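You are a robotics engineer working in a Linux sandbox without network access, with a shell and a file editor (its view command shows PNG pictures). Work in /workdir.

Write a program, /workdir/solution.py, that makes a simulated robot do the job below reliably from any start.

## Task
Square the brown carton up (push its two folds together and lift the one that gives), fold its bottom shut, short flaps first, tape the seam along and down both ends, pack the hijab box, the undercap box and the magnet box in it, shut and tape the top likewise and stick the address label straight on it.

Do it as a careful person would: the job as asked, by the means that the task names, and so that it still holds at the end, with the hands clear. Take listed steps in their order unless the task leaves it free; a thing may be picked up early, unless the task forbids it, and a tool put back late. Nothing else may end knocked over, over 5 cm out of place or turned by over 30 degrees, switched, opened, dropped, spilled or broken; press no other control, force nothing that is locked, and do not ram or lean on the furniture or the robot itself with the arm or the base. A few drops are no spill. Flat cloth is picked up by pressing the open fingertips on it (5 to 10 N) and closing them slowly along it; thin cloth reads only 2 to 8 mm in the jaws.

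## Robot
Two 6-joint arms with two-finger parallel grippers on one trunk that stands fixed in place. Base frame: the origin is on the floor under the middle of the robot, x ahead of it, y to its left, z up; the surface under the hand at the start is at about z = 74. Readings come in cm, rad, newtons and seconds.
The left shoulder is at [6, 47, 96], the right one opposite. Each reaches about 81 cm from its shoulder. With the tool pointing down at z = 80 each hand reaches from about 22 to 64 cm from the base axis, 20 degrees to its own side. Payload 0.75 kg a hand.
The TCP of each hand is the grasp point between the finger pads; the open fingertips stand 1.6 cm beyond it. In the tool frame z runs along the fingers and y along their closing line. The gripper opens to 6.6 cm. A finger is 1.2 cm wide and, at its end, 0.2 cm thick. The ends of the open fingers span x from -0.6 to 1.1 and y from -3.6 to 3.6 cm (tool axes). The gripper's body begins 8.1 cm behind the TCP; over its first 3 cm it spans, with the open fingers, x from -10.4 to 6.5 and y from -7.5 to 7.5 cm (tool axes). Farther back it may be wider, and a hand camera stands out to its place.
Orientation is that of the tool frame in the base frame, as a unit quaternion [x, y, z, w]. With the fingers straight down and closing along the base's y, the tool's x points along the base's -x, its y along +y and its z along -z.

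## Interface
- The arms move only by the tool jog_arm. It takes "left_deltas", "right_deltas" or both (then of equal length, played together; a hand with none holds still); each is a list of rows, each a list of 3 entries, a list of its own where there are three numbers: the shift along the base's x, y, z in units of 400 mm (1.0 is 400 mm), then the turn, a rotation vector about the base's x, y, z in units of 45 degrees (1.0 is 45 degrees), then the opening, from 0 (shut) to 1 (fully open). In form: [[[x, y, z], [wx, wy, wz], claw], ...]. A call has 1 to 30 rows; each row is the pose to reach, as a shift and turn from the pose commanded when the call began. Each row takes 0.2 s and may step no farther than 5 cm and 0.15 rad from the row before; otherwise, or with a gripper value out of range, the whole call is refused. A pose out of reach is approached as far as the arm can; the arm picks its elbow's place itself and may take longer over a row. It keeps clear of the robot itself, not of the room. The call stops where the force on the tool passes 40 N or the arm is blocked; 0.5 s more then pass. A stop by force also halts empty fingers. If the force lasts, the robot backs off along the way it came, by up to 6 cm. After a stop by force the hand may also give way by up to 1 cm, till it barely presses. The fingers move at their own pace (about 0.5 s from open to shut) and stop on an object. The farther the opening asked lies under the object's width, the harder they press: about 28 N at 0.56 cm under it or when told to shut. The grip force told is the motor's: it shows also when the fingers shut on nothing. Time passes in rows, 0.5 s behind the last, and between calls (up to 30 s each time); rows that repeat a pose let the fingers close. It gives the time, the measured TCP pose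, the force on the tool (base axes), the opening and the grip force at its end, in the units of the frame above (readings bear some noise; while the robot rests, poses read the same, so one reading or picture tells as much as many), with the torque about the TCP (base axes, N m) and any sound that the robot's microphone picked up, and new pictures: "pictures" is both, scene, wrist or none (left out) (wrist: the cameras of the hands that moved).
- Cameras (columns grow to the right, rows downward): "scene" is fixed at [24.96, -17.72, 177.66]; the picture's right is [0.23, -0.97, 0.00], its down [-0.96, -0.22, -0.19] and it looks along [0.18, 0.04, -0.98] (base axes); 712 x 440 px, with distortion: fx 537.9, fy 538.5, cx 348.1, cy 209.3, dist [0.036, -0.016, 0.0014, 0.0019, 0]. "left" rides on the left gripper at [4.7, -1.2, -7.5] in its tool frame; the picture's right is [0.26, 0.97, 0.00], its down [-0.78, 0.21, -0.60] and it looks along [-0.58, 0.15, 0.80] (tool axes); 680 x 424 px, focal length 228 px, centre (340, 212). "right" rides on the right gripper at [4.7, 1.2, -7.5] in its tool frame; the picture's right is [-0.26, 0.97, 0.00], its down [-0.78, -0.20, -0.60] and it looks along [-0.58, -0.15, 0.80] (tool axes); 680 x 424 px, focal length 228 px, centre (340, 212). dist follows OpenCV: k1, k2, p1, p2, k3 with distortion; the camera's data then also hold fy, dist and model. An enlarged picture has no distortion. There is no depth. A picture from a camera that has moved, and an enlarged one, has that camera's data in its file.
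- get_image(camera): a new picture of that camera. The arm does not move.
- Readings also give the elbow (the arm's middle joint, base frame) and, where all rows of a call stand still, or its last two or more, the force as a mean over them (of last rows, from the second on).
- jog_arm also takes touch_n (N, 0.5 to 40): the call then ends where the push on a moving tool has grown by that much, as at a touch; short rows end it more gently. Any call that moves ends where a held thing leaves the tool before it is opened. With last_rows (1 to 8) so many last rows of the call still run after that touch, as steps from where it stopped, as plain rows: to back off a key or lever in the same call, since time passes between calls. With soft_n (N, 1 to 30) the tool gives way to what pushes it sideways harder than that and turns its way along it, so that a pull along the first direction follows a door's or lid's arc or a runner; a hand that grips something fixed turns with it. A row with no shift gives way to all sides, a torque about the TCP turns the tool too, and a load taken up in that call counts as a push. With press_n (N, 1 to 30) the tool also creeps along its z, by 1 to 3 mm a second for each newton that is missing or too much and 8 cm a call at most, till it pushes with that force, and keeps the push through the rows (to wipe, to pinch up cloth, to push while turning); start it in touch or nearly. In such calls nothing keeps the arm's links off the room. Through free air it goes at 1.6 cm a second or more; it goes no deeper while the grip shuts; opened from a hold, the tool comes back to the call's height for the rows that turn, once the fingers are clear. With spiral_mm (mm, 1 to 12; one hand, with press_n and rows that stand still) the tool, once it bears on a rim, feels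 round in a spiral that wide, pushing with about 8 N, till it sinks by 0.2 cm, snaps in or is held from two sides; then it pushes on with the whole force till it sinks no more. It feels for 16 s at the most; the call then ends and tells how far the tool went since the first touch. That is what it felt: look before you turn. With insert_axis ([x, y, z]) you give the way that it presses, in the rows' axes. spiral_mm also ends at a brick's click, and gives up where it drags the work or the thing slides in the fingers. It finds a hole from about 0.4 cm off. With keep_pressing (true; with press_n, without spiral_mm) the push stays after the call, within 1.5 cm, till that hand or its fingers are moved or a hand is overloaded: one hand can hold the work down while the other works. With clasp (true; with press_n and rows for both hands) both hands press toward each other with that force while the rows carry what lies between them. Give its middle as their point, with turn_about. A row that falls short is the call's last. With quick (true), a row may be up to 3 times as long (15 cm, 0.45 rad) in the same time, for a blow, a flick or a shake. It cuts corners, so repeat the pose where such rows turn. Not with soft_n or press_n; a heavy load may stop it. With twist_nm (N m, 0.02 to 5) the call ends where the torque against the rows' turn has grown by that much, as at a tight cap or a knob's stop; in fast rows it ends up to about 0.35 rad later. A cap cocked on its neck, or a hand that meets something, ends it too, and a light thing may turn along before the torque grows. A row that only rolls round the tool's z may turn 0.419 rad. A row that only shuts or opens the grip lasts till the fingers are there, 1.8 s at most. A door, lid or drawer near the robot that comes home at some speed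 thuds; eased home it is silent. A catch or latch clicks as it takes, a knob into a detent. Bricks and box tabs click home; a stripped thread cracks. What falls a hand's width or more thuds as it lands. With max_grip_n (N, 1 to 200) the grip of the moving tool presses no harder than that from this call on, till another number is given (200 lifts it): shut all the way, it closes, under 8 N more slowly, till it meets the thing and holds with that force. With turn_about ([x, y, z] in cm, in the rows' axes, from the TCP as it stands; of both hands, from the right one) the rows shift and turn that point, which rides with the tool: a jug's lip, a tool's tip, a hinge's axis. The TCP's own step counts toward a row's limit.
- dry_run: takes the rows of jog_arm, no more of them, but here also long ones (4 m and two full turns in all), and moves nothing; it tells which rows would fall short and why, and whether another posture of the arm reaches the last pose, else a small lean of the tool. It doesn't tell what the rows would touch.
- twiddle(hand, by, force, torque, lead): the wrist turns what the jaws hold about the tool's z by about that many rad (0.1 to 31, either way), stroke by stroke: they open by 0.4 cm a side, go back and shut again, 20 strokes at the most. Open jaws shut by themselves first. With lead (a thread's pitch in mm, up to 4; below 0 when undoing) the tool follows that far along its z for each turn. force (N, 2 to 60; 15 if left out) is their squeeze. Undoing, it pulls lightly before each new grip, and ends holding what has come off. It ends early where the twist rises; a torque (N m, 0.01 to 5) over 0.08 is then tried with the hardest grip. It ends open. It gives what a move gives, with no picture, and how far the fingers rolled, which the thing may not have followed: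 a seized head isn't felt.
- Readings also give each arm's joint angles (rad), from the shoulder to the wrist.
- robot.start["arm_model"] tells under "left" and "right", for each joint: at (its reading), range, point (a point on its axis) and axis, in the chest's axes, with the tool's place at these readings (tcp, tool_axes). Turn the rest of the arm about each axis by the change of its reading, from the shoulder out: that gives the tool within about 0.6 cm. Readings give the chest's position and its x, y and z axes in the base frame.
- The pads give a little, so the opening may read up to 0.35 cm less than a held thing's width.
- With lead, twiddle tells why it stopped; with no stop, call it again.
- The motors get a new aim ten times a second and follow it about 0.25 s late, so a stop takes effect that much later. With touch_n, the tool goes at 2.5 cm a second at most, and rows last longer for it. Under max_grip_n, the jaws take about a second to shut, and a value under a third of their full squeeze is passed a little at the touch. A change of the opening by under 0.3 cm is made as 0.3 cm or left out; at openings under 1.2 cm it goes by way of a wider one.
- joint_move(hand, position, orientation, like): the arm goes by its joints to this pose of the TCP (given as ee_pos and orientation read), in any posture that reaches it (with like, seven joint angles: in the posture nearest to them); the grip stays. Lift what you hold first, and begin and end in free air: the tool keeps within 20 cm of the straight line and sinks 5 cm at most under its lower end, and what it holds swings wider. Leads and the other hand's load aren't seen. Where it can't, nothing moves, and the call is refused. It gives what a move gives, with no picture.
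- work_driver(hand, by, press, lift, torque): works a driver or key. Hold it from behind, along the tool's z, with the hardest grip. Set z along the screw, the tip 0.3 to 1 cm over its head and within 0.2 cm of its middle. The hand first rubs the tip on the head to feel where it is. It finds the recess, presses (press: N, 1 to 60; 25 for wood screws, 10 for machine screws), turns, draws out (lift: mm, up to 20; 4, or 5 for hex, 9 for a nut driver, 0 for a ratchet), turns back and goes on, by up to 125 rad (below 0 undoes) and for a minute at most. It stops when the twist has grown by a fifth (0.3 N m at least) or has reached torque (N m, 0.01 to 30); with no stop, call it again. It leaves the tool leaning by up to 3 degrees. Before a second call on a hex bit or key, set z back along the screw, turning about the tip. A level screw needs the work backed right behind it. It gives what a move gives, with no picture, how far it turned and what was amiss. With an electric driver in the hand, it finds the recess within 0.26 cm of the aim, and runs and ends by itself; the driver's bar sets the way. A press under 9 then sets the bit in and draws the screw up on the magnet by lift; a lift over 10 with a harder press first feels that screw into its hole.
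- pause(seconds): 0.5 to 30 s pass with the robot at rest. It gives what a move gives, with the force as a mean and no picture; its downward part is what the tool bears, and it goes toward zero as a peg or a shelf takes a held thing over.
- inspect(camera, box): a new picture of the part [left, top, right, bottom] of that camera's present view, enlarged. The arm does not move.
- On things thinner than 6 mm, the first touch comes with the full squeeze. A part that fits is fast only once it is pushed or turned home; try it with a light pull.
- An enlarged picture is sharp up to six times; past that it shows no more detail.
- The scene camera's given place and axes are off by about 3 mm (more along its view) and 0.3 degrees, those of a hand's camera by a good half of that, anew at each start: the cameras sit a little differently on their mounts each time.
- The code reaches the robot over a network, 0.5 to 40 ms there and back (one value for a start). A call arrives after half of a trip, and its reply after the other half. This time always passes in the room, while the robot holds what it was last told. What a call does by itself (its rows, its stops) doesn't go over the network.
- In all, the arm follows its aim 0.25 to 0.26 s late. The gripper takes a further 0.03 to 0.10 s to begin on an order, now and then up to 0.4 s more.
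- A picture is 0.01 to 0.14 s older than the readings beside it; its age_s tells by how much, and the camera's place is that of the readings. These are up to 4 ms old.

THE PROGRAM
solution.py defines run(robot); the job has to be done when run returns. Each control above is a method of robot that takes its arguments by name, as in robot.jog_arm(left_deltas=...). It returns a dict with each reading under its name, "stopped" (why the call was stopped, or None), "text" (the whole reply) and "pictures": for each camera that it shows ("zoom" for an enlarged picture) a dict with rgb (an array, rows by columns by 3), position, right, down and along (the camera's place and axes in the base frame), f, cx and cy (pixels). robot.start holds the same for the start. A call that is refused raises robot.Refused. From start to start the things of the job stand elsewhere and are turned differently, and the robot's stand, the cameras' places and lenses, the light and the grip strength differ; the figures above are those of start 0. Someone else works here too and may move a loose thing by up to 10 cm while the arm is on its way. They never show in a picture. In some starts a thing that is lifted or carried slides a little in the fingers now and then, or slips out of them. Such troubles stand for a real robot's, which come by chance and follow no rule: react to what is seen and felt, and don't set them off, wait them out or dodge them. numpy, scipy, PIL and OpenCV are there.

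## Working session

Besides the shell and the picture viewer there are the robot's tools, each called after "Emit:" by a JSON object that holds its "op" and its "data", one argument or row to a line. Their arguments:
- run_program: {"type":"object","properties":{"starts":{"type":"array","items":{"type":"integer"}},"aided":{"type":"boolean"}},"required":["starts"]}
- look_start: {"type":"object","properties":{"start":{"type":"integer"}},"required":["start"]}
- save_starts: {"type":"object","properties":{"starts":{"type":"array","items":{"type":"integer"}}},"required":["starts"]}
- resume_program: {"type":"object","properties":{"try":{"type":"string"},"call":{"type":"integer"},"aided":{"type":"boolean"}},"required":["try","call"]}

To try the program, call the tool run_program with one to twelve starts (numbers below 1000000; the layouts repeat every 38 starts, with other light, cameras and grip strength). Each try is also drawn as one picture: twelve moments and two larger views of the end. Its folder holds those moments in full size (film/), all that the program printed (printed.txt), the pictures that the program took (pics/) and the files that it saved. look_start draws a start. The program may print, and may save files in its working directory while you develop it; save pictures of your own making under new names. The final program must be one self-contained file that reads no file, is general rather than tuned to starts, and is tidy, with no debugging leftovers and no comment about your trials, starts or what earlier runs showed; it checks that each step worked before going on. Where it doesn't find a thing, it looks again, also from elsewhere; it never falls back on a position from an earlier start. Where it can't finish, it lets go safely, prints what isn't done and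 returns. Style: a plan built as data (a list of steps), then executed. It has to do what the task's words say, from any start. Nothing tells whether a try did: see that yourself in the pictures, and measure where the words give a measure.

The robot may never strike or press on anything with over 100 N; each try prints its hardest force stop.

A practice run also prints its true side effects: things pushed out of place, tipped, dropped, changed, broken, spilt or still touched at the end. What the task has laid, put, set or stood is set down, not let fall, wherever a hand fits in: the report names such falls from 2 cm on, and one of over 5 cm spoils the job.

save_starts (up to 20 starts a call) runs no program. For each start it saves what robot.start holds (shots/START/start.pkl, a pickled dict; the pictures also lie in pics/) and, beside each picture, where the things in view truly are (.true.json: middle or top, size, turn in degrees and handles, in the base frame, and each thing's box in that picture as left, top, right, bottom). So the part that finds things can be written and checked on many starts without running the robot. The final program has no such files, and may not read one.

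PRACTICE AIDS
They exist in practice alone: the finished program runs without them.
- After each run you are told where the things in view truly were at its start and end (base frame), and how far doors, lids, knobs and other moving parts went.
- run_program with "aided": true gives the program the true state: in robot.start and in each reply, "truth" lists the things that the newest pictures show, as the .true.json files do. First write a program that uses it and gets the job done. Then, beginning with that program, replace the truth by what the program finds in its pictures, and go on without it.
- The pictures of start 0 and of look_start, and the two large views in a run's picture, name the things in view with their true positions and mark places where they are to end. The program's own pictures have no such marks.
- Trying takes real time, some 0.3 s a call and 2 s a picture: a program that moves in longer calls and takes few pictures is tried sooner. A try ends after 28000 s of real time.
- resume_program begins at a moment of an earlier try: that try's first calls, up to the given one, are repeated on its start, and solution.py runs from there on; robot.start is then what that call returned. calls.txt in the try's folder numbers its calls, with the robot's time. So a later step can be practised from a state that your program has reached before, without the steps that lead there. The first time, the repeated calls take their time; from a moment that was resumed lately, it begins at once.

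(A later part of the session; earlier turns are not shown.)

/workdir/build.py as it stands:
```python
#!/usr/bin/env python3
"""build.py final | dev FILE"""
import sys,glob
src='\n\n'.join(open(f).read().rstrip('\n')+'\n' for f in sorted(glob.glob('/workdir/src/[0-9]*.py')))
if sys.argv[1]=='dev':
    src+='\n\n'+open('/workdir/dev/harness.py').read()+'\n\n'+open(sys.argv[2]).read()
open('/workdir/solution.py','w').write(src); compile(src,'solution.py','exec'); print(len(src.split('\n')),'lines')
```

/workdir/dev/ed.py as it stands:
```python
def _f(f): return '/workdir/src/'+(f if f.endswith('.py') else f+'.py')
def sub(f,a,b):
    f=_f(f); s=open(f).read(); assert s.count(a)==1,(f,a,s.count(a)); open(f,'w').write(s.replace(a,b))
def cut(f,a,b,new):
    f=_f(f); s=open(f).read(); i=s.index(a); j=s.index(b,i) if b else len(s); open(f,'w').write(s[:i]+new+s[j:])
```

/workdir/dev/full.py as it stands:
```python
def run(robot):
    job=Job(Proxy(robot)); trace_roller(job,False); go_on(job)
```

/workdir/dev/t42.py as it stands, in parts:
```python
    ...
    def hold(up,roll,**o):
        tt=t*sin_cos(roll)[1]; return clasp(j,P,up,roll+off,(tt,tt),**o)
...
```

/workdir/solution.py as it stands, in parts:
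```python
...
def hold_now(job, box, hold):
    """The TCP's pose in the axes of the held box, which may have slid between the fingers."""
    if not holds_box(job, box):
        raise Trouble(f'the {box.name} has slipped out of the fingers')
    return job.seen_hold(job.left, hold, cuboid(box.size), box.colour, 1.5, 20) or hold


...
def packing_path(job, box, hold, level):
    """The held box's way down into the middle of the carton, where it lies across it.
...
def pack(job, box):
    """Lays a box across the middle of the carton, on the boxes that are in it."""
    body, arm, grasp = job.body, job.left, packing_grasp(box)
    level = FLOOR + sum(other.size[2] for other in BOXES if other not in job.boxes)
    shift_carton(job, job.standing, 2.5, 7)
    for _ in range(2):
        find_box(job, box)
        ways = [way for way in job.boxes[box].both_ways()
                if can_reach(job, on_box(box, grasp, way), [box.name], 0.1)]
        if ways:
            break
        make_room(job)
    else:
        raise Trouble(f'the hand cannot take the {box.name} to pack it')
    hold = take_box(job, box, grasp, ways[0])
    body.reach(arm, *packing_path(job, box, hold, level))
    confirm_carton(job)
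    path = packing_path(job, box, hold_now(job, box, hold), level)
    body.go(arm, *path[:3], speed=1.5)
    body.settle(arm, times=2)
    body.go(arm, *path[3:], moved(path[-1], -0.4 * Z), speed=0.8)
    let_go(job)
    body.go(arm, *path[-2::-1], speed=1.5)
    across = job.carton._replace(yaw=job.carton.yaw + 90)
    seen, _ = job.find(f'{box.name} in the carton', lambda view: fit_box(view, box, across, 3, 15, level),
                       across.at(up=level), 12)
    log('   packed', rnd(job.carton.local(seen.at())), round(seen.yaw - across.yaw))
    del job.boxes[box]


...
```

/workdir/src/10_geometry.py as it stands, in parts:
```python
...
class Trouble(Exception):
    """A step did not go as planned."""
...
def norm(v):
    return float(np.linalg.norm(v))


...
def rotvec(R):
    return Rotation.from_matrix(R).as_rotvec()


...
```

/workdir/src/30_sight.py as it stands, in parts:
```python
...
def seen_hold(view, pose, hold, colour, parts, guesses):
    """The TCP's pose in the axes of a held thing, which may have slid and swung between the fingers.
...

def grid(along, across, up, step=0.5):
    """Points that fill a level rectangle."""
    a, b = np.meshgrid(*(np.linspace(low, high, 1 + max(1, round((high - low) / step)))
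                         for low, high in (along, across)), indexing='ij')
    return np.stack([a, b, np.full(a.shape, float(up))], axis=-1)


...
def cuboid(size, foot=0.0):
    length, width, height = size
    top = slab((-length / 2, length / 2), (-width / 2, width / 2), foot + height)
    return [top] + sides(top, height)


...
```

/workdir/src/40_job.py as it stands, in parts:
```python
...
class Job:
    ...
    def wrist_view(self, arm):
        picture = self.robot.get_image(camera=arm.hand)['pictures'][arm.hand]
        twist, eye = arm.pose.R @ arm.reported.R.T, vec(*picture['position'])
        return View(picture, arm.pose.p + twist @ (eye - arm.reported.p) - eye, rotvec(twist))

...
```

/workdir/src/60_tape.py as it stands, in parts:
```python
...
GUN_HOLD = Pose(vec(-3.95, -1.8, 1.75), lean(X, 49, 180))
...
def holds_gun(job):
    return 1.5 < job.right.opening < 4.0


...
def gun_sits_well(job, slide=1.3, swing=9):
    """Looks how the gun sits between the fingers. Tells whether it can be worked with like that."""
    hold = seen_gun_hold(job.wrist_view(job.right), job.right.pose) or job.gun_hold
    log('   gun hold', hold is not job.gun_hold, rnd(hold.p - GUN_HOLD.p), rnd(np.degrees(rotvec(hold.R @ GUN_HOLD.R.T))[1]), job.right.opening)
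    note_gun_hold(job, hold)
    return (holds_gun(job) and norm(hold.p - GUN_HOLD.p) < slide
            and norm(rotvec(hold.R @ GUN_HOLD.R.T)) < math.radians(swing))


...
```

```bash
cd /workdir/dev; python - <<'E'
from ed import *
sub('75_boxes','''    return job.seen_hold(job.left, hold, cuboid(box.size), box.colour, 1.5, 20) or hold
''','''    return seen_hold(job.wrist_view(job.left), job.left.pose, hold, box.colour, [np.vstack(cuboid(box.size))],
                     itertools.product((-1.5, 0, 1.5), (0, 1), (-3, -1.5, 0, 1.5, 3))) or hold
''')
sub('75_boxes','''    path = packing_path(job, box, hold_now(job, box, hold), level)
''','''    now = hold_now(job, box, hold)
    if not same_hold(now, hold, 1.8, 15):
        raise Trouble(f'the {box.name} has slid in the fingers')
    path = packing_path(job, box, now, level)
''')
sub('60_tape','''    return (holds_gun(job) and norm(hold.p - GUN_HOLD.p) < slide
            and norm(rotvec(hold.R @ GUN_HOLD.R.T)) < math.radians(swing))
''','''    return holds_gun(job) and same_hold(hold, GUN_HOLD, slide, swing)
''')
sub('30_sight','''def grid(along''','''def same_hold(hold, other, slide, swing):
    return norm(hold.p - other.p) < slide and norm(rotvec(hold.R @ other.R.T)) < math.radians(swing)


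def grid(along''')
E
cd ..; grep -n "slide=\|gun_sits_well(" src/*.py; python build.py dev dev/full.py; cp -r src src_bak9
```

```text
src/60_tape.py:56:def gun_sits_well(job, slide=1.3, swing=9):
src/60_tape.py:81:            if gun_sits_well(job):
src/60_tape.py:118:    gun_sits_well(job)
src/60_tape.py:267:    if not gun_sits_well(job, 2.2, 14):
2956 lines
```

Emit:
{"op": "run_program", "data": {
  "starts": [5,6,9,10,11,12,13,14,15,16],
  "aided": true
}}

```text
start 5: the program ran to its end; ended at 169 s after 100 calls; force stops 0; side effects: none; picture: runs/151_start5/film.png
truly, at the start (base frame, cm): hijab box middle [34.0, 11.6, 75.9], turned -94.0 degrees; brown carton inside top [51.8, -10.2, 81.8], turned -141.0 degrees; undercap box middle [34.0, 25.9, 75.7], turned -97.0 degrees; magnet box middle [54.8, 19.0, 75.3], turned 121.0 degrees; address label middle [66.2, 14.8, 81.5], turned -83.0 degrees; brown carton back wall middle [43.1, -23.1, 75.1], turned to 178.0 degrees (shut 90.0, open 0.0); brown carton back bottom flap middle [37.4, -16.2, 75.1], turned to 0.0 degrees (shut 90.0, open 0.0); brown carton right bottom flap middle [35.0, -18.7, 74.4], turned to -0.0 degrees (shut 90.0, open 0.0); brown carton back top flap middle [48.7, -30.0, 75.1], turned to 0.0 degrees (shut 90.0, open 0.0); brown carton front bottom flap middle [49.0, -6.7, 74.2], turned to 0.0 degrees (shut 90.0, open 0.0); rung bracket middle [37.5, 35.5, 76.1], turned -94.0 degrees; brown carton left wall middle [57.4, -11.4, 74.8], turned to 2.0 degrees (shut 90.0, open 0.0); brown carton left bottom flap middle [52.0, -4.8, 74.8], turned to 0.0 degrees (shut 90.0, open 0.0); rung bracket middle [43.3, 35.5, 76.1], turned -90.0 degrees; brown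 carton front top flap middle [60.3, -20.5, 74.2], turned to 0.0 degrees (shut 90.0, open 0.0); brown carton left top flap middle [62.8, -18.0, 74.8], turned to 0.0 degrees (shut 90.0, open 0.0)
truly, at the end (base frame, cm): hijab box middle [57.3, 28.2, 75.9], turned 163.0 degrees; brown carton inside top [51.8, -10.2, 81.8], turned -141.0 degrees; undercap box middle [34.0, 25.9, 75.7], turned -97.0 degrees; magnet box middle [54.8, 19.0, 75.3], turned 121.0 degrees; address label middle [66.2, 14.8, 81.5], turned -83.0 degrees; rung bracket middle [37.5, 35.5, 76.1], turned -94.0 degrees; rung bracket middle [43.3, 35.5, 76.1], turned -90.0 degrees; rung bracket middle [49.1, 35.5, 76.1], turned -86.0 degrees; rung middle [51.5, 40.7, 75.9], turned 0.0 degrees; rung middle [51.5, 45.5, 75.9], turned 0.0 degrees; brown carton right top flap middle [45.7, -31.9, 74.4], turned to -0.0 degrees (shut 90.0, open 0.0); rung bracket middle [54.9, 35.5, 76.1], turned -94.0 degrees; rung rest middle [51.5, 45.5, 75.0], turned -90.0 degrees; rung middle [51.5, 50.3, 75.9], turned 0.0 degrees; brown carton back top flap middle [48.7, -30.0, 75.1], turned to 0.0 degrees (shut 90.0, open 0.0); brown carton right wall middle [40.3, -25.3, 74.4], turned to 2.0 degrees (shut 90.0, open 0.0)
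truly, parts that move: brown carton back wall turns from 90 (shut) to 0 (open) degrees: 178 at the start, 178 to 178 on the way, 178 at the end; brown carton back bottom flap turns from 90 (shut) to 0 (open) degrees: 0 at the start, 0 to 0 on the way, 0 at the end; brown carton right bottom flap turns from 90 (shut) to 0 (open) degrees: -0 at the start, -0 to -0 on the way, -0 at the end; brown carton back top flap turns from 90 (shut) to 0 (open) degrees: 0 at the start, 0 to 0 on the way, 0 at the end; brown carton front bottom flap turns from 90 (shut) to 0 (open) degrees: 0 at the start, 0 to 0 on the way, 0 at the end; brown carton left wall turns from 90 (shut) to 0 (open) degrees: 2 at the start, 2 to 2 on the way, 2 at the end; brown carton left bottom flap turns from 90 (shut) to 0 (open) degrees: 0 at the start, 0 to 0 on the way, 0 at the end; brown carton front top flap turns from 90 (shut) to 0 (open) degrees: 0 at the start, 0 to 0 on the way, 0 at the end
Trying to square the carton up: the left arm cannot reach that.
Trying to square the carton up: the left arm cannot reach that.
Trying to square the carton up: the left arm cannot reach that.
Trying to square the carton up: the left arm cannot reach that.
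UNDONE square the carton up

start 6: the program ran to its end; ended at 1385 s after 727 calls; force stops 0; side effects: none; picture: runs/151_start6/film.png
truly, at the start (base frame, cm): brown carton middle [44.1, -18.1, 74.2], turned -94.0 degrees; hijab box middle [41.7, 1.1, 75.9], turned 2.0 degrees; brown carton inside top [39.6, -17.8, 81.8], turned -94.0 degrees; undercap box middle [35.1, 8.3, 75.7], turned 3.0 degrees; magnet box middle [36.0, 23.7, 75.3], turned -159.0 degrees; address label middle [51.5, 20.5, 81.5], turned -80.0 degrees; brown carton back wall middle [42.9, -33.1, 75.1], turned to 178.0 degrees (shut 90.0, open 0.0); brown carton back top flap middle [51.8, -33.8, 75.1], turned to 0.0 degrees (shut 90.0, open 0.0); brown carton right wall middle [42.7, -36.6, 74.4], turned to 2.0 degrees (shut 90.0, open 0.0); brown carton back bottom flap middle [34.1, -32.4, 75.1], turned to 0.0 degrees (shut 90.0, open 0.0); brown carton right top flap middle [51.1, -37.2, 74.4], turned to -0.0 degrees (shut 90.0, open 0.0); brown carton front top flap middle [52.9, -18.8, 74.2], turned to 0.0 degrees (shut 90.0, open 0.0); brown carton left wall middle [44.3, -14.6, 74.8], turned to 2.0 degrees (shut 90.0, open 0.0); brown carton left top flap middle [52.8, -15.3, 74.8], turned to 0.0 degrees (shut 90.0, open 0.0); brown carton right bottom flap middle [34.2, -36.0, 74.4], turned to -0.0 degrees (shut 90.0, open 0.0); brown carton front bottom flap middle [35.2, -17.5, 74.2], turned to 0.0 degrees (shut 90.0, open 0.0)
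truly, at the end (base frame, cm): brown carton middle [42.2, -10.1, 79.2], turned -47.0 degrees; address label middle [38.6, -14.3, 84.5], turned -137.0 degrees; rung bracket middle [32.5, 30.5, 76.1], turned -94.0 degrees; rung bracket middle [38.3, 30.5, 76.1], turned -90.0 degrees; brown carton back top flap middle [34.2, -18.5, 84.3], turned to 90.1 degrees (shut 90.0, open 0.0); brown carton left top flap middle [31.9, -10.1, 83.8], turned to 91.6 degrees (shut 90.0, open 0.0); rung bracket middle [44.1, 30.5, 76.1], turned -86.0 degrees; brown carton back wall middle [31.5, -21.1, 79.2], turned to 92.5 degrees (shut 90.0, open 0.0); rung middle [46.5, 35.7, 75.9], turned 0.0 degrees; rung middle [46.5, 40.5, 75.9], turned 0.0 degrees; rung middle [46.5, 45.3, 75.9], turned 0.0 degrees; rung rest middle [46.5, 40.5, 75.0], turned -90.0 degrees; brown carton left wall middle [29.2, -7.5, 79.2], turned to 87.5 degrees (shut 90.0, open 0.0); rung bracket middle [49.9, 30.5, 76.1], turned -94.0 degrees; brown carton front top flap middle [39.4, -12.8, 84.3], turned to 90.1 degrees (shut 90.0, open 0.0); brown carton right top flap middle [41.8, -21.1, 83.9], turned to 90.5 degrees (shut 90.0, open 0.0)
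truly, parts that move: brown carton back wall turns from 90 (shut) to 0 (open) degrees: 178 at the start, 45 to 178 on the way, 92.5 at the end; brown carton back top flap turns from 90 (shut) to 0 (open) degrees: 0 at the start, -68 to 90.3 on the way, 90.1 at the end; brown carton right wall turns from 90 (shut) to 0 (open) degrees: 2 at the start, 2 to 135 on the way, 87.5 at the end; brown carton back bottom flap turns from 90 (shut) to 0 (open) degrees: 0 at the start, -1.5 to 90.5 on the way, 90 at the end; brown carton right top flap turns from 90 (shut) to 0 (open) degrees: -0 at the start, -0 to 149.8 on the way, 90.5 at the end; brown carton front top flap turns from 90 (shut) to 0 (open) degrees: 0 at the start, -84.8 to 90.4 on the way, 90.1 at the end; brown carton left wall turns from 90 (shut) to 0 (open) degrees: 2 at the start, 2 to 135 on the way, 87.5 at the end; brown carton left top flap turns from 90 (shut) to 0 (open) degrees: 0 at the start, 0 to 151.6 on the way, 91.6 at the end
Trying to move the boxes out of the way: the undercap box is no longer where it was.
ALL DONE

start 9: the program ran to its end; ended at 1355 s after 757 calls; force stops 0; side effects: none; picture: runs/151_start9/film.png
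truly, at the start (base frame, cm): brown carton middle [44.0, -10.5, 74.2], turned -90.0 degrees; hijab box middle [40.2, 25.1, 75.9], turned -7.0 degrees; brown carton inside top [39.5, -10.5, 81.8], turned -90.0 degrees; undercap box middle [36.0, 16.8, 75.7], turned -3.0 degrees; magnet box middle [49.4, 4.8, 75.3], turned -105.0 degrees; address label middle [56.0, 19.0, 81.5], turned -90.0 degrees; brown carton left bottom flap middle [35.5, -7.0, 74.8], turned to 0.0 degrees (shut 90.0, open 0.0); brown carton front bottom flap middle [35.1, -10.5, 74.2], turned to 0.0 degrees (shut 90.0, open 0.0); brown carton left wall middle [44.0, -7.0, 74.8], turned to 2.0 degrees (shut 90.0, open 0.0); brown carton back bottom flap middle [35.1, -25.5, 75.1], turned to 0.0 degrees (shut 90.0, open 0.0); brown carton back wall middle [44.0, -25.5, 75.1], turned to 178.0 degrees (shut 90.0, open 0.0); brown carton left top flap middle [52.5, -7.0, 74.8], turned to 0.0 degrees (shut 90.0, open 0.0); brown carton front top flap middle [52.9, -10.5, 74.2], turned to 0.0 degrees (shut 90.0, open 0.0); brown carton back top flap middle [52.9, -25.5, 75.1], turned to 0.0 degrees (shut 90.0, open 0.0); rung bracket middle [32.5, 35.5, 76.1], turned -94.0 degrees; rung bracket middle [38.3, 35.5, 76.1], turned -90.0 degrees
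truly, at the end (base frame, cm): brown carton middle [42.7, -10.4, 79.2], turned -47.0 degrees; address label middle [39.7, -14.0, 84.5], turned -137.0 degrees; rung bracket middle [32.5, 35.5, 76.1], turned -94.0 degrees; rung bracket middle [38.3, 35.5, 76.1], turned -90.0 degrees; brown carton back top flap middle [34.5, -18.6, 84.3], turned to 90.1 degrees (shut 90.0, open 0.0); brown carton right top flap middle [42.2, -21.2, 83.9], turned to 90.1 degrees (shut 90.0, open 0.0); rung bracket middle [44.1, 35.5, 76.1], turned -86.0 degrees; rung middle [46.5, 40.7, 75.9], turned 0.0 degrees; rung middle [46.5, 45.5, 75.9], turned 0.0 degrees; brown carton back wall middle [31.7, -21.2, 79.2], turned to 91.6 degrees (shut 90.0, open 0.0); rung middle [46.5, 50.3, 75.9], turned 0.0 degrees; rung rest middle [46.5, 45.5, 75.0], turned -90.0 degrees; brown carton right wall middle [44.8, -24.0, 79.2], turned to 88.4 degrees (shut 90.0, open 0.0); rung bracket middle [49.9, 35.5, 76.1], turned -94.0 degrees; red tape gun middle [48.9, -52.1, 76.9], turned 17.0 degrees; brown carton front top flap middle [39.9, -13.0, 84.3], turned to 90.0 degrees (shut 90.0, open 0.0)
truly, parts that move: brown carton left bottom flap turns from 90 (shut) to 0 (open) degrees: 0 at the start, 0 to 152.2 on the way, 89.7 at the end; brown carton front bottom flap turns from 90 (shut) to 0 (open) degrees: 0 at the start, -1.4 to 90.4 on the way, 90 at the end; brown carton left wall turns from 90 (shut) to 0 (open) degrees: 2 at the start, 2 to 135 on the way, 88.4 at the end; brown carton back bottom flap turns from 90 (shut) to 0 (open) degrees: 0 at the start, -1.5 to 90.4 on the way, 90 at the end; brown carton back wall turns from 90 (shut) to 0 (open) degrees: 178 at the start, 45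 to 178 on the way, 91.6 at the end; brown carton left top flap turns from 90 (shut) to 0 (open) degrees: 0 at the start, 0 to 150.5 on the way, 89.7 at the end; brown carton front top flap turns from 90 (shut) to 0 (open) degrees: 0 at the start, -74 to 90.3 on the way, 90 at the end; brown carton back top flap turns from 90 (shut) to 0 (open) degrees: 0 at the start, -71.1 to 90.3 on the way, 90.1 at the end
Trying to tape the top: the tape does not cover the seam and both ends.
ALL DONE

start 10: the program ran to its end; ended at 1263 s after 698 calls; force stops 0; side effects: none; picture: runs/151_start10/film.png
truly, at the start (base frame, cm): brown carton middle [38.9, -12.4, 74.2], turned -86.0 degrees; hijab box middle [44.0, 14.5, 75.9], turned -120.0 degrees; brown carton inside top [34.4, -12.6, 81.8], turned -86.0 degrees; undercap box middle [31.1, 13.8, 75.7], turned 18.0 degrees; magnet box middle [38.8, 28.4, 75.3], turned 109.0 degrees; address label middle [57.0, 12.6, 81.5], turned -98.0 degrees; brown carton left bottom flap middle [30.2, -9.4, 74.8], turned to 0.0 degrees (shut 90.0, open 0.0); brown carton left wall middle [38.6, -8.8, 74.8], turned to 2.0 degrees (shut 90.0, open 0.0); brown carton front bottom flap middle [30.0, -12.9, 74.2], turned to 0.0 degrees (shut 90.0, open 0.0); brown carton left top flap middle [47.1, -8.3, 74.8], turned to 0.0 degrees (shut 90.0, open 0.0); rung bracket middle [38.3, 35.5, 76.1], turned -90.0 degrees; rung bracket middle [44.1, 35.5, 76.1], turned -86.0 degrees; brown carton front top flap middle [47.7, -11.8, 74.2], turned to 0.0 degrees (shut 90.0, open 0.0); brown carton back bottom flap middle [31.0, -27.9, 75.1], turned to 0.0 degrees (shut 90.0, open 0.0); rung bracket middle [32.5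, 35.5, 76.1], turned -94.0 degrees; brown carton back wall middle [39.8, -27.3, 75.1], turned to 178.0 degrees (shut 90.0, open 0.0)
truly, at the end (base frame, cm): brown carton middle [43.1, -9.9, 79.2], turned -48.0 degrees; address label middle [39.6, -12.9, 84.5], turned -139.0 degrees; rung bracket middle [32.5, 35.5, 76.1], turned -94.0 degrees; rung bracket middle [38.3, 35.5, 76.1], turned -90.0 degrees; rung bracket middle [44.1, 35.5, 76.1], turned -86.0 degrees; rung middle [46.5, 40.7, 75.9], turned 0.0 degrees; rung middle [46.5, 45.5, 75.9], turned 0.0 degrees; rung middle [46.5, 50.3, 75.9], turned 0.0 degrees; rung rest middle [46.5, 45.5, 75.0], turned -90.0 degrees; red tape gun middle [48.6, -46.5, 76.9], turned 20.0 degrees; rung bracket middle [49.9, 35.5, 76.1], turned -94.0 degrees; brown carton right top flap middle [42.4, -20.9, 83.9], turned to 90.6 degrees (shut 90.0, open 0.0); brown carton back top flap middle [34.9, -18.1, 84.3], turned to 89.8 degrees (shut 90.0, open 0.0); rung bracket middle [55.7, 35.5, 76.1], turned -90.0 degrees; brown carton back wall middle [32.1, -20.6, 79.3], turned to 92.4 degrees (shut 90.0, open 0.0); brown carton right wall middle [45.1, -23.6, 79.2], turned to 87.6 degrees (shut 90.0, open 0.0)
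truly, parts that move: brown carton left bottom flap turns from 90 (shut) to 0 (open) degrees: 0 at the start, 0 to 154.2 on the way, 89.7 at the end; brown carton left wall turns from 90 (shut) to 0 (open) degrees: 2 at the start, 2 to 135 on the way, 87.6 at the end; brown carton front bottom flap turns from 90 (shut) to 0 (open) degrees: 0 at the start, 0 to 90.4 on the way, 90 at the end; brown carton left top flap turns from 90 (shut) to 0 (open) degrees: 0 at the start, 0 to 151.8 on the way, 89.8 at the end; brown carton front top flap turns from 90 (shut) to 0 (open) degrees: 0 at the start, -86.4 to 90.4 on the way, 90.1 at the end; brown carton back bottom flap turns from 90 (shut) to 0 (open) degrees: 0 at the start, 0 to 90.4 on the way, 89.9 at the end; brown carton back wall turns from 90 (shut) to 0 (open) degrees: 178 at the start, 45 to 178 on the way, 92.4 at the end; brown carton back top flap turns from 90 (shut) to 0 (open) degrees: 0 at the start, -74.7 to 90.2 on the way, 89.8 at the end
Trying to tape the bottom: the tape gun does not bear on the carton.
ALL DONE

start 11: the program ran to its end; ended at 869 s after 464 calls; force stops 0; side effects: none; picture: runs/151_start11/film.png
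truly, at the start (base frame, cm): brown carton middle [41.6, -6.8, 74.2], turned -58.0 degrees; hijab box middle [44.3, 21.5, 75.9], turned -99.0 degrees; brown carton inside top [37.8, -9.2, 81.8], turned -58.0 degrees; undercap box middle [32.9, 17.1, 75.7], turned 25.0 degrees; magnet box middle [38.8, 38.4, 75.3], turned -69.0 degrees; address label middle [64.2, 25.5, 81.5], turned -115.0 degrees; brown carton left bottom flap middle [32.5, -8.3, 74.8], turned to 0.0 degrees (shut 90.0, open 0.0); brown carton front bottom flap middle [34.0, -11.5, 74.2], turned to 0.0 degrees (shut 90.0, open 0.0); brown carton left wall middle [39.7, -3.8, 74.8], turned to 2.0 degrees (shut 90.0, open 0.0); brown carton left top flap middle [46.9, 0.7, 74.8], turned to 0.0 degrees (shut 90.0, open 0.0); brown carton front top flap middle [49.1, -2.1, 74.2], turned to 0.0 degrees (shut 90.0, open 0.0); brown carton back bottom flap middle [42.0, -24.2, 75.1], turned to 0.0 degrees (shut 90.0, open 0.0); brown carton back wall middle [49.5, -19.5, 75.1], turned to 178.0 degrees (shut 90.0, open 0.0); rung bracket middle [32.5, 45.5, 76.1], turned -94.0 degrees; rung bracket middle [38.3, 45.5, 76.1], turned -90.0 degrees; brown carton back top flap middle [57.0, -14.8, 75.1], turned to 0.0 degrees (shut 90.0, open 0.0)
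truly, at the end (base frame, cm): brown carton middle [41.9, 0.7, 79.2], turned -45.0 degrees; hijab box middle [57.9, 38.3, 75.9], turned 19.0 degrees; brown carton inside top [36.4, -4.7, 74.8], turned -45.0 degrees; undercap box middle [30.7, 36.2, 75.7], turned 92.0 degrees; magnet box middle [38.8, 38.4, 75.3], turned -69.0 degrees; address label middle [64.2, 25.5, 81.5], turned -115.0 degrees; rung bracket middle [32.5, 45.5, 76.1], turned -94.0 degrees; rung bracket middle [38.3, 45.5, 76.1], turned -90.0 degrees; rung bracket middle [44.1, 45.5, 76.1], turned -86.0 degrees; rung middle [46.5, 50.7, 75.9], turned 0.0 degrees; brown carton left top flap middle [28.8, 3.0, 87.7], turned to -0.0 degrees (shut 90.0, open 0.0); rung bracket middle [49.9, 45.5, 76.1], turned -94.0 degrees; rung middle [46.5, 55.5, 75.9], turned 0.0 degrees; rung rest middle [46.5, 55.5, 75.0], turned -90.0 degrees; brown carton front top flap middle [43.7, 2.5, 87.1], turned to -42.4 degrees (shut 90.0, open 0.0); rung bracket middle [55.7, 45.5, 76.1], turned -90.0 degrees
truly, parts that move: brown carton left bottom flap turns from 90 (shut) to 0 (open) degrees: 0 at the start, 0 to 152.2 on the way, 89.9 at the end; brown carton front bottom flap turns from 90 (shut) to 0 (open) degrees: 0 at the start, -1.5 to 90.4 on the way, 90.2 at the end; brown carton left wall turns from 90 (shut) to 0 (open) degrees: 2 at the start, 2 to 135 on the way, 87.5 at the end; brown carton left top flap turns from 90 (shut) to 0 (open) degrees: 0 at the start, 0 to 0 on the way, -0 at the end; brown carton front top flap turns from 90 (shut) to 0 (open) degrees: 0 at the start, -73.5 to 4.3 on the way, -42.4 at the end; brown carton back bottom flap turns from 90 (shut) to 0 (open) degrees: 0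 at the start, -1.5 to 90.5 on the way, 90 at the end; brown carton back wall turns from 90 (shut) to 0 (open) degrees: 178 at the start, 45 to 178 on the way, 92.5 at the end; brown carton back top flap turns from 90 (shut) to 0 (open) degrees: 0 at the start, -71 to 5.6 on the way, -40.5 at the end
Trying to pack the hijab box: the hijab box has slid in the fingers.
Trying to pack the hijab box: the hijab box has slid in the fingers.
Trying to pack the hijab box: the hijab box has slid in the fingers.
Trying to pack the hijab box: the hijab box has slid in the fingers.
UNDONE pack the hijab box

start 12: the program ran to its end; ended at 1700 s after 1078 calls; force stops 0; side effects: none; picture: runs/151_start12/film.png
truly, at the start (base frame, cm): brown carton middle [42.6, -14.0, 74.2], turned -113.0 degrees; hijab box middle [35.5, 9.5, 75.9], turned 24.0 degrees; brown carton inside top [38.6, -12.2, 81.8], turned -113.0 degrees; undercap box middle [36.9, 24.4, 75.7], turned -94.0 degrees; magnet box middle [55.3, 6.1, 75.3], turned -96.0 degrees; address label middle [50.7, 20.2, 81.5], turned -63.0 degrees; brown carton left wall middle [44.0, -10.8, 74.8], turned to 2.0 degrees (shut 90.0, open 0.0); brown carton left bottom flap middle [36.2, -7.4, 74.8], turned to 0.0 degrees (shut 90.0, open 0.0); brown carton front bottom flap middle [34.5, -10.5, 74.2], turned to 0.0 degrees (shut 90.0, open 0.0); brown carton left top flap middle [51.8, -14.1, 74.8], turned to 0.0 degrees (shut 90.0, open 0.0); brown carton front top flap middle [50.8, -17.5, 74.2], turned to 0.0 degrees (shut 90.0, open 0.0); brown carton back wall middle [36.7, -27.8, 75.1], turned to 178.0 degrees (shut 90.0, open 0.0); brown carton back bottom flap middle [28.6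, -24.3, 75.1], turned to 0.0 degrees (shut 90.0, open 0.0); brown carton back top flap middle [44.9, -31.3, 75.1], turned to 0.0 degrees (shut 90.0, open 0.0); label feeder middle [53.0, 21.4, 77.7], turned -63.0 degrees; rung bracket middle [32.5, 35.5, 76.1], turned -94.0 degrees
truly, at the end (base frame, cm): brown carton middle [39.7, -5.3, 74.2], turned -90.0 degrees; hijab box middle [35.6, 14.8, 75.9], turned 175.0 degrees; brown carton inside top [35.2, -5.2, 81.8], turned -90.0 degrees; undercap box middle [30.4, 26.1, 75.7], turned 61.0 degrees; magnet box middle [39.3, 26.6, 75.3], turned -59.0 degrees; address label middle [50.7, 20.2, 81.5], turned -63.0 degrees; brown carton back bottom flap middle [30.7, -20.2, 75.1], turned to 0.2 degrees (shut 90.0, open 0.0); red tape gun middle [44.3, -48.7, 76.9], turned 3.0 degrees; brown carton back wall middle [39.6, -20.3, 75.1], turned to 178.0 degrees (shut 90.0, open 0.0); brown carton back top flap middle [48.4, -20.3, 75.1], turned to 0.2 degrees (shut 90.0, open 0.0); rung bracket middle [32.5, 35.5, 76.1], turned -94.0 degrees; rung bracket middle [38.3, 35.5, 76.1], turned -90.0 degrees
truly, parts that move: brown carton left wall turns from 90 (shut) to 0 (open) degrees: 2 at the start, 2 to 2.1 on the way, 2 at the end; brown carton left bottom flap turns from 90 (shut) to 0 (open) degrees: 0 at the start, 0 to 0 on the way, 0 at the end; brown carton front bottom flap turns from 90 (shut) to 0 (open) degrees: 0 at the start, 0 to 0 on the way, 0 at the end; brown carton left top flap turns from 90 (shut) to 0 (open) degrees: 0 at the start, 0 to 0 on the way, 0 at the end; brown carton front top flap turns from 90 (shut) to 0 (open) degrees: 0 at the start, 0 to 0.1 on the way, 0 at the end; brown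 carton back wall turns from 90 (shut) to 0 (open) degrees: 178 at the start, 178 to 178 on the way, 178 at the end; brown carton back bottom flap turns from 90 (shut) to 0 (open) degrees: 0 at the start, 0 to 0.2 on the way, 0.2 at the end; brown carton back top flap turns from 90 (shut) to 0 (open) degrees: 0 at the start, 0 to 0.2 on the way, 0.2 at the end
Trying to move the boxes out of the way: the fingers do not get round the magnet box.
Trying to square the carton up: the flat carton does not open.
Trying to square the carton up: the flat carton does not open.
Trying to square the carton up: the flat carton does not open.
Trying to square the carton up: the flat carton does not open.
UNDONE square the carton up

start 13: the program ran to its end; ended at 1270 s after 675 calls; force stops 1, the hardest at 40 N; side effects: none; picture: runs/151_start13/film.png
truly, at the start (base frame, cm): brown carton middle [39.4, -13.2, 74.2], turned -82.0 degrees; hijab box middle [45.4, 9.2, 75.9], turned 178.0 degrees; brown carton inside top [35.0, -13.9, 81.8], turned -82.0 degrees; undercap box middle [38.2, 19.3, 75.7], turned -1.0 degrees; magnet box middle [32.9, 6.3, 75.3], turned 95.0 degrees; address label middle [52.8, 24.0, 81.5], turned -79.0 degrees; brown carton left bottom flap middle [30.5, -11.0, 74.8], turned to 0.0 degrees (shut 90.0, open 0.0); brown carton left wall middle [38.9, -9.8, 74.8], turned to 2.0 degrees (shut 90.0, open 0.0); brown carton front bottom flap middle [30.6, -14.5, 74.2], turned to 0.0 degrees (shut 90.0, open 0.0); brown carton left top flap middle [47.3, -8.5, 74.8], turned to 0.0 degrees (shut 90.0, open 0.0); brown carton back bottom flap middle [32.8, -29.4, 75.1], turned to 0.0 degrees (shut 90.0, open 0.0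); brown carton front top flap middle [48.2, -11.9, 74.2], turned to 0.0 degrees (shut 90.0, open 0.0); rung bracket middle [32.5, 35.5, 76.1], turned -94.0 degrees; brown carton back wall middle [41.6, -28.1, 75.1], turned to 178.0 degrees (shut 90.0, open 0.0); rung bracket middle [38.3, 35.5, 76.1], turned -90.0 degrees; label feeder middle [55.3, 24.5, 77.7], turned -79.0 degrees
truly, at the end (base frame, cm): brown carton middle [42.1, -10.1, 79.2], turned -47.0 degrees; address label middle [38.5, -13.4, 84.5], turned -135.0 degrees; rung bracket middle [32.5, 35.5, 76.1], turned -94.0 degrees; rung bracket middle [38.3, 35.5, 76.1], turned -90.0 degrees; rung bracket middle [44.1, 35.5, 76.1], turned -86.0 degrees; rung middle [46.5, 40.7, 75.9], turned 0.0 degrees; rung middle [46.5, 45.5, 75.9], turned 0.0 degrees; rung bracket middle [49.9, 35.5, 76.1], turned -94.0 degrees; rung rest middle [46.5, 45.5, 75.0], turned -90.0 degrees; rung middle [46.5, 50.3, 75.9], turned 0.0 degrees; red tape gun middle [45.4, -47.1, 76.9], turned 3.0 degrees; rung bracket middle [55.7, 35.5, 76.1], turned -90.0 degrees; label feeder middle [55.3, 24.5, 77.7], turned -79.0 degrees
truly, parts that move: brown carton left bottom flap turns from 90 (shut) to 0 (open) degrees: 0 at the start, 0 to 152.9 on the way, 89.7 at the end; brown carton left wall turns from 90 (shut) to 0 (open) degrees: 2 at the start, 2 to 135 on the way, 87.8 at the end; brown carton front bottom flap turns from 90 (shut) to 0 (open) degrees: 0 at the start, -1.5 to 90.4 on the way, 90 at the end; brown carton left top flap turns from 90 (shut) to 0 (open) degrees: 0 at the start, 0 to 152 on the way, 91.5 at the end; brown carton back bottom flap turns from 90 (shut) to 0 (open) degrees: 0 at the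 start, -1.5 to 90.3 on the way, 90 at the end; brown carton front top flap turns from 90 (shut) to 0 (open) degrees: 0 at the start, -73 to 90.2 on the way, 90 at the end; brown carton back wall turns from 90 (shut) to 0 (open) degrees: 178 at the start, 45 to 178 on the way, 92.2 at the end; brown carton back top flap turns from 90 (shut) to 0 (open) degrees: 0 at the start, -69.9 to 90.3 on the way, 90 at the end
Trying to move the boxes out of the way: the arm stopped (stopped in row 5 (left hand): the force on the tool passed its limit at 40 N (the readings are from after the stop); the commanded pose is now the measured one).
ALL DONE

start 14: the program ran to its end; ended at 1325 s after 724 calls; force stops 0; side effects: none; picture: runs/151_start14/film.png
truly, at the start (base frame, cm): brown carton middle [50.1, -20.2, 74.2], turned -71.0 degrees; hijab box middle [41.6, 0.1, 75.9], turned 173.0 degrees; brown carton inside top [45.9, -21.7, 81.8], turned -71.0 degrees; undercap box middle [29.5, 17.3, 75.7], turned 100.0 degrees; magnet box middle [41.4, 16.2, 75.3], turned 84.0 degrees; address label middle [60.0, 1.2, 81.5], turned -82.0 degrees; brown carton front bottom flap middle [41.8, -23.2, 74.2], turned to 0.0 degrees (shut 90.0, open 0.0); brown carton back bottom flap middle [46.8, -37.3, 75.1], turned to 0.0 degrees (shut 90.0, open 0.0); brown carton left bottom flap middle [41.0, -19.7, 74.8], turned to 0.0 degrees (shut 90.0, open 0.0); brown carton back wall middle [55.1, -34.4, 75.1], turned to 178.0 degrees (shut 90.0, open 0.0); brown carton left wall middle [49.0, -16.9, 74.8], turned to 2.0 degrees (shut 90.0, open 0.0); rung bracket middle [32.5, 25.5, 76.1], turned -94.0 degrees; brown carton left top flap middle [57.0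, -14.1, 74.8], turned to 0.0 degrees (shut 90.0, open 0.0); brown carton front top flap middle [58.5, -17.3, 74.2], turned to 0.0 degrees (shut 90.0, open 0.0); brown carton back top flap middle [63.5, -31.4, 75.1], turned to 0.0 degrees (shut 90.0, open 0.0); rung bracket middle [38.3, 25.5, 76.1], turned -90.0 degrees
truly, at the end (base frame, cm): brown carton middle [42.3, -10.1, 79.2], turned -47.0 degrees; address label middle [39.7, -13.3, 84.5], turned -137.0 degrees; rung bracket middle [32.5, 25.6, 76.1], turned -92.0 degrees; rung bracket middle [38.3, 25.5, 76.1], turned -90.0 degrees; rung middle [46.5, 35.5, 75.9], turned 0.0 degrees; rung middle [46.5, 40.3, 75.9], turned 0.0 degrees; rung middle [46.5, 30.7, 75.9], turned 0.0 degrees; rung bracket middle [44.1, 25.5, 76.1], turned -86.0 degrees; rung rest middle [46.5, 35.5, 75.0], turned -90.0 degrees; red tape gun middle [51.8, -57.4, 76.9], turned 26.0 degrees; rung bracket middle [49.9, 25.5, 76.1], turned -94.0 degrees; brown carton right top flap middle [41.9, -21.1, 83.9], turned to 90.1 degrees (shut 90.0, open 0.0); brown carton back top flap middle [34.4, -18.5, 84.3], turned to 90.1 degrees (shut 90.0, open 0.0); brown carton back wall middle [31.6, -21.1, 79.2], turned to 92.5 degrees (shut 90.0, open 0.0); brown carton right wall middle [44.6, -23.8, 79.2], turned to 87.5 degrees (shut 90.0, open 0.0); rung bracket middle [55.7, 25.5, 76.1], turned -90.0 degrees
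truly, parts that move: brown carton front bottom flap turns from 90 (shut) to 0 (open) degrees: 0 at the start, -1.5 to 90.4 on the way, 90 at the end; brown carton back bottom flap turns from 90 (shut) to 0 (open) degrees: 0 at the start, -1.5 to 90.4 on the way, 90 at the end; brown carton left bottom flap turns from 90 (shut) to 0 (open) degrees: 0 at the start, 0 to 151.1 on the way, 89.7 at the end; brown carton back wall turns from 90 (shut) to 0 (open) degrees: 178 at the start, 45 to 178 on the way, 92.5 at the end; brown carton left wall turns from 90 (shut) to 0 (open) degrees: 2 at the start, 2 to 135 on the way, 87.5 at the end; brown carton left top flap turns from 90 (shut) to 0 (open) degrees: 0 at the start, 0 to 149 on the way, 89.8 at the end; brown carton front top flap turns from 90 (shut) to 0 (open) degrees: 0 at the start, -83.3 to 90.3 on the way, 90.1 at the end; brown carton back top flap turns from 90 (shut) to 0 (open) degrees: 0 at the start, -67.2 to 90.3 on the way, 90.1 at the end
Trying to move the boxes out of the way: the hijab box is no longer where it was.
Trying to tape the bottom: the tape does not cover the seam and both ends.
ALL DONE

start 15: the program ran to its end; ended at 107 s after 78 calls; force stops 0; side effects: none; picture: runs/151_start15/film.png
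truly, at the start (base frame, cm): hijab box middle [44.4, 4.9, 75.9], turned 1.0 degrees; brown carton inside top [44.5, -10.5, 81.8], turned -90.0 degrees; undercap box middle [62.8, 6.3, 75.7], turned 146.0 degrees; magnet box middle [48.5, 26.1, 75.3], turned -59.0 degrees; address label middle [61.0, 19.0, 81.5], turned -90.0 degrees; rung bracket middle [37.5, 35.5, 76.1], turned -94.0 degrees; rung bracket middle [43.3, 35.5, 76.1], turned -90.0 degrees; brown carton back bottom flap middle [40.1, -25.5, 75.1], turned to 0.0 degrees (shut 90.0, open 0.0); brown carton front bottom flap middle [40.1, -10.5, 74.2], turned to 0.0 degrees (shut 90.0, open 0.0); rung bracket middle [49.1, 35.5, 76.1], turned -86.0 degrees; brown carton left bottom flap middle [40.5, -7.0, 74.8], turned to 0.0 degrees (shut 90.0, open 0.0); brown carton right bottom flap middle [40.5, -29.0, 74.4], turned to -0.0 degrees (shut 90.0, open 0.0); rung bracket middle [54.9, 35.5, 76.1], turned -94.0 degrees; label feeder middle [63.6, 19.0, 77.7], turned -90.0 degrees; brown carton back wall middle [49.0, -25.5, 75.1], turned to 178.0 degrees (shut 90.0, open 0.0); brown carton left wall middle [49.0, -7.0, 74.8], turned to 2.0 degrees (shut 90.0, open 0.0)
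truly, at the end (base frame, cm): hijab box middle [44.4, 4.9, 75.9], turned 1.0 degrees; brown carton inside top [44.5, -10.5, 81.8], turned -90.0 degrees; undercap box middle [62.8, 6.3, 75.7], turned 146.0 degrees; magnet box middle [48.5, 26.1, 75.3], turned -59.0 degrees; address label middle [61.0, 19.0, 81.5], turned -90.0 degrees; rung bracket middle [37.5, 35.5, 76.1], turned -94.0 degrees; rung bracket middle [43.3, 35.5, 76.1], turned -90.0 degrees; rung bracket middle [49.1, 35.5, 76.1], turned -86.0 degrees; rung middle [51.5, 40.7, 75.9], turned 0.0 degrees; rung middle [51.5, 45.5, 75.9], turned 0.0 degrees; rung bracket middle [54.9, 35.5, 76.1], turned -94.0 degrees; rung rest middle [51.5, 45.5, 75.0], turned -90.0 degrees; rung middle [51.5, 50.3, 75.9], turned 0.0 degrees; rung bracket middle [60.7, 35.5, 76.1], turned -90.0 degrees
truly, parts that move: brown carton back bottom flap turns from 90 (shut) to 0 (open) degrees: 0 at the start, 0 to 0 on the way, 0 at the end; brown carton front bottom flap turns from 90 (shut) to 0 (open) degrees: 0 at the start, 0 to 0 on the way, 0 at the end; brown carton left bottom flap turns from 90 (shut) to 0 (open) degrees: 0 at the start, 0 to 0 on the way, 0 at the end; brown carton right bottom flap turns from 90 (shut) to 0 (open) degrees: -0 at the start, -0 to -0 on the way, -0 at the end; brown carton back wall turns from 90 (shut) to 0 (open) degrees: 178 at the start, 178 to 178 on the way, 178 at the end; brown carton left wall turns from 90 (shut) to 0 (open) degrees: 2 at the start, 2 to 2 on the way, 2 at the end
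Trying to find the things: the scene camera does not show the left fingertips.
Trying to find the things: the scene camera does not show the left fingertips.
UNDONE find the things

start 16: the program ran to its end; ended at 839 s after 543 calls; force stops 0; side effects: none; picture: runs/151_start16/film.png
truly, at the start (base frame, cm): brown carton middle [44.2, -25.1, 74.2], turned -90.0 degrees; hijab box middle [41.6, -7.5, 75.9], turned 8.0 degrees; brown carton inside top [39.7, -25.1, 81.8], turned -90.0 degrees; undercap box middle [36.0, 6.8, 75.7], turned -3.0 degrees; magnet box middle [42.9, 17.3, 75.3], turned 164.0 degrees; address label middle [56.0, 9.0, 81.5], turned -90.0 degrees; brown carton back wall middle [44.3, -40.1, 75.1], turned to 178.0 degrees (shut 90.0, open 0.0); brown carton back top flap middle [53.2, -40.0, 75.1], turned to 0.0 degrees (shut 90.0, open 0.0); brown carton front top flap middle [53.1, -25.0, 74.2], turned to 0.0 degrees (shut 90.0, open 0.0); brown carton back bottom flap middle [35.4, -40.1, 75.1], turned to 0.0 degrees (shut 90.0, open 0.0); brown carton left wall middle [44.2, -21.6, 74.8], turned to 2.0 degrees (shut 90.0, open 0.0); brown carton left top flap middle [52.6, -21.5, 74.8], turned to 0.0 degrees (shut 90.0, open 0.0); brown carton front bottom flap middle [35.3, -25.1, 74.2], turned to 0.0 degrees (shut 90.0, open 0.0); rung bracket middle [32.5, 25.5, 76.1], turned -94.0 degrees; rung bracket middle [38.3, 25.5, 76.1], turned -90.0 degrees; brown carton left bottom flap middle [35.7, -21.6, 74.8], turned to 0.0 degrees (shut 90.0, open 0.0)
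truly, at the end (base frame, cm): brown carton middle [44.2, -25.1, 74.2], turned -90.0 degrees; hijab box middle [51.4, -6.4, 75.9], turned 10.0 degrees; brown carton inside top [39.7, -25.1, 81.8], turned -90.0 degrees; undercap box middle [36.0, 6.8, 75.7], turned -3.0 degrees; magnet box middle [42.9, 17.3, 75.3], turned 164.0 degrees; address label middle [56.0, 9.0, 81.5], turned -90.0 degrees; rung bracket middle [32.5, 25.5, 76.1], turned -94.0 degrees; rung bracket middle [38.3, 25.5, 76.1], turned -90.0 degrees; rung middle [46.5, 35.5, 75.9], turned 0.0 degrees; rung middle [46.5, 40.3, 75.9], turned 0.0 degrees; rung middle [46.5, 30.7, 75.9], turned 0.0 degrees; rung bracket middle [44.1, 25.5, 76.1], turned -86.0 degrees; rung rest middle [46.5, 35.5, 75.0], turned -90.0 degrees; red tape gun middle [47.4, -61.6, 76.9], turned 10.0 degrees; brown carton right bottom flap middle [35.8, -43.6, 74.4], turned to -0.0 degrees (shut 90.0, open 0.0); brown carton back bottom flap middle [35.4, -40.1, 75.1], turned to 0.0 degrees (shut 90.0, open 0.0)
truly, parts that move: brown carton back wall turns from 90 (shut) to 0 (open) degrees: 178 at the start, 178 to 178 on the way, 178 at the end; brown carton back top flap turns from 90 (shut) to 0 (open) degrees: 0 at the start, 0 to 0 on the way, 0 at the end; brown carton front top flap turns from 90 (shut) to 0 (open) degrees: 0 at the start, 0 to 0 on the way, 0 at the end; brown carton back bottom flap turns from 90 (shut) to 0 (open) degrees: 0 at the start, 0 to 0 on the way, 0 at the end; brown carton left wall turns from 90 (shut) to 0 (open) degrees: 2 at the start, 2 to 2 on the way, 2 at the end; brown carton left top flap turns from 90 (shut) to 0 (open) degrees: 0 at the start, 0 to 0 on the way, 0 at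 the end; brown carton front bottom flap turns from 90 (shut) to 0 (open) degrees: 0 at the start, 0 to 0 on the way, 0 at the end; brown carton left bottom flap turns from 90 (shut) to 0 (open) degrees: 0 at the start, 0 to 0 on the way, 0 at the end
Trying to move the boxes out of the way: a box is out of reach.
Trying to move the boxes out of the way: a box is out of reach.
Trying to move the boxes out of the way: a box is out of reach.
Trying to move the boxes out of the way: a box is out of reach.
Trying to move the boxes out of the way: a box is out of reach.
Trying to move the boxes out of the way: a box is out of reach.
UNDONE move the boxes out of the way
```

```bash
cd /workdir; cat sm; ./sm 151 170 | head -90
```

```text
#!/bin/bash
# sm run : compact summary of all starts of a run
for d in /workdir/runs/$1*; do echo "$(basename $d): $(grep -c . $d/log.txt) lines; $(grep '^END' $d/log.txt | cut -c1-80)"; grep -E '^(XX|>>)|!!' $d/log.txt | grep -Ev 'heard: (rip|snap)$' | awk '/^>>/{s=$2" "$(NF-2);next}{print "  [" s "] " $0}' | sed -E "s/; the commanded pose is now the measured one//g; s/ \(the readings are from after the stop\)//g; s/the force on the tool passed its limit at 40 N/F40/g; s/'//g; s/ +/ /g" | cut -c1-${2:-150} | head -${3:-12}; done
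151_start10: 290 lines; END [] 1263.4 11:00:23
 [4 176] !! call 183 stopped in row 4 (left hand): the held thing left the tool 
 [6 213] XX call 284 Trouble(the tape gun does not bear on the carton) press:2103 < run_tape:2164 < tape_seam:2217
 [10 406] !! call 417 stopped in row 4 (right hand): the held thing left the tool 
 [14 512] !! call 519 stopped in row 4 (left hand): the held thing left the tool 
151_start11: 151 lines; END ['pack the hijab box'] 868.9 10:56:02
 [4 170] !! call 177 stopped in row 4 (left hand): the held thing left the tool 
 [9 305] !! call 316 stopped in row 1 (left hand): the held thing left the tool 
 [11 368] XX call 382 Trouble(the hijab box has slid in the fingers) pack:2553
 [11 368] XX call 406 Trouble(the hijab box has slid in the fingers) pack:2553
 [11 368] XX call 430 Trouble(the hijab box has slid in the fingers) pack:2553
 [11 368] XX call 454 Trouble(the hijab box has slid in the fingers) pack:2553
151_start12: 145 lines; END ['square the carton up'] 1700.0 11:05:57
 [1 60] XX call 118 Trouble(the fingers do not get round the magnet box) take_box:2416 < make_room:2501
 [2 217] XX call 436 Trouble(the flat carton does not open) square_up:1643
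 [2 217] XX call 648 Trouble(the flat carton does not open) square_up:1643
 [2 217] XX call 869 Trouble(the flat carton does not open) square_up:1643
 [2 217] XX call 1075 Trouble(the flat carton does not open) square_up:1643
151_start13: 236 lines; END [] 1270.2 11:01:38
 [1 56] !! call 109 stopped in row 5 (left hand): F40 
 [1 56] XX call 109 Trouble(the arm stopped (stopped in row 5 (left hand): F40)) move:436 < go:441 < set_box_down:2455 < make_room:2501
 [4 221] !! call 228 stopped in row 4 (left hand): the held thing left the tool 
 [14 479] !! call 486 stopped in row 4 (left hand): the held thing left the tool 
 [16 518] !! call 556 heard: rip, snap, rip
151_start14: 289 lines; END [] 1325.2 11:01:34
 [1 60] XX call 69 Trouble(the hijab box is no longer where it was) take_box:2409 < make_room:2501
 [4 197] !! call 204 stopped in row 4 (left hand): the held thing left the tool 
 [6 234] XX call 318 Trouble(the tape does not cover the seam and both ends) tape_seam:2220
 [14 528] !! call 535 stopped in row 4 (left hand): the held thing left the tool 
 [16 566] !! call 607 heard: snap, rip
151_start15: 5 lines; END ['find the things'] 106.5 10:43:55
 [0 0] XX call 45 Trouble(the scene camera does not show the left fingertips) calibrate:1263 < survey:1339
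 [0 0] XX call 75 Trouble(the scene camera does not show the left fingertips) calibrate:1263 < survey:1339
151_start16: 54 lines; END ['move the boxes out of the way'] 838.8 10:54:47
 [1 63] XX call 142 Trouble(a box is out of reach) make_room:2504
 [1 63] XX call 222 Trouble(a box is out of reach) make_room:2504
 [1 63] XX call 302 Trouble(a box is out of reach) make_room:2504
 [1 63] XX call 382 Trouble(a box is out of reach) make_room:2504
 [1 63] XX call 462 Trouble(a box is out of reach) make_room:2504
 [1 63] XX call 542 Trouble(a box is out of reach) make_room:2504
151_start5: 18 lines; END ['square the carton up'] 169.1 10:46:32
 [2 95] XX call 96 Trouble(the left arm cannot reach that) travel:524 < slide_flat_carton:1552 < square_up:1638
 [2 95] XX call 97 Trouble(the left arm cannot reach that) travel:524 < slide_flat_carton:1552 < square_up:1638
 [2 95] XX call 98 Trouble(the left arm cannot reach that) travel:524 < slide_flat_carton:1552 < square_up:1638
 [2 95] XX call 99 Trouble(the left arm cannot reach that) travel:524 < slide_flat_carton:1552 < square_up:1638
151_start6: 238 lines; END [] 1384.6 11:01:50
 [1 57] XX call 113 Trouble(the undercap box is no longer where it was) take_box:2409 < make_room:2501
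 [4 253] !! call 260 stopped in row 3 (right hand): the held thing left the tool 
151_start9: 309 lines; END [] 1355.1 11:02:11
 [4 193] !! call 200 stopped in row 4 (left hand): the held thing left the tool 
 [6 230] !! call 302 heard: snap, rip
 [9 330] !! call 340 stopped in row 5 (right hand): the held thing left the tool 
 [14 463] !! call 470 stopped in row 5 (right hand): the held thing left the tool 
 [16 502] !! call 512 stopped in row 5 (right hand): the held thing left the tool 
 [16 502] !! call 548 heard: snap, rip
 [16 502] XX call 607 Trouble(the tape does not cover the seam and both ends) tape_seam:2220
 [16 502] !! call 618 stopped in row 5 (right hand): the held thing left the tool 
 [16 502] !! call 653 heard: snap, rip
```

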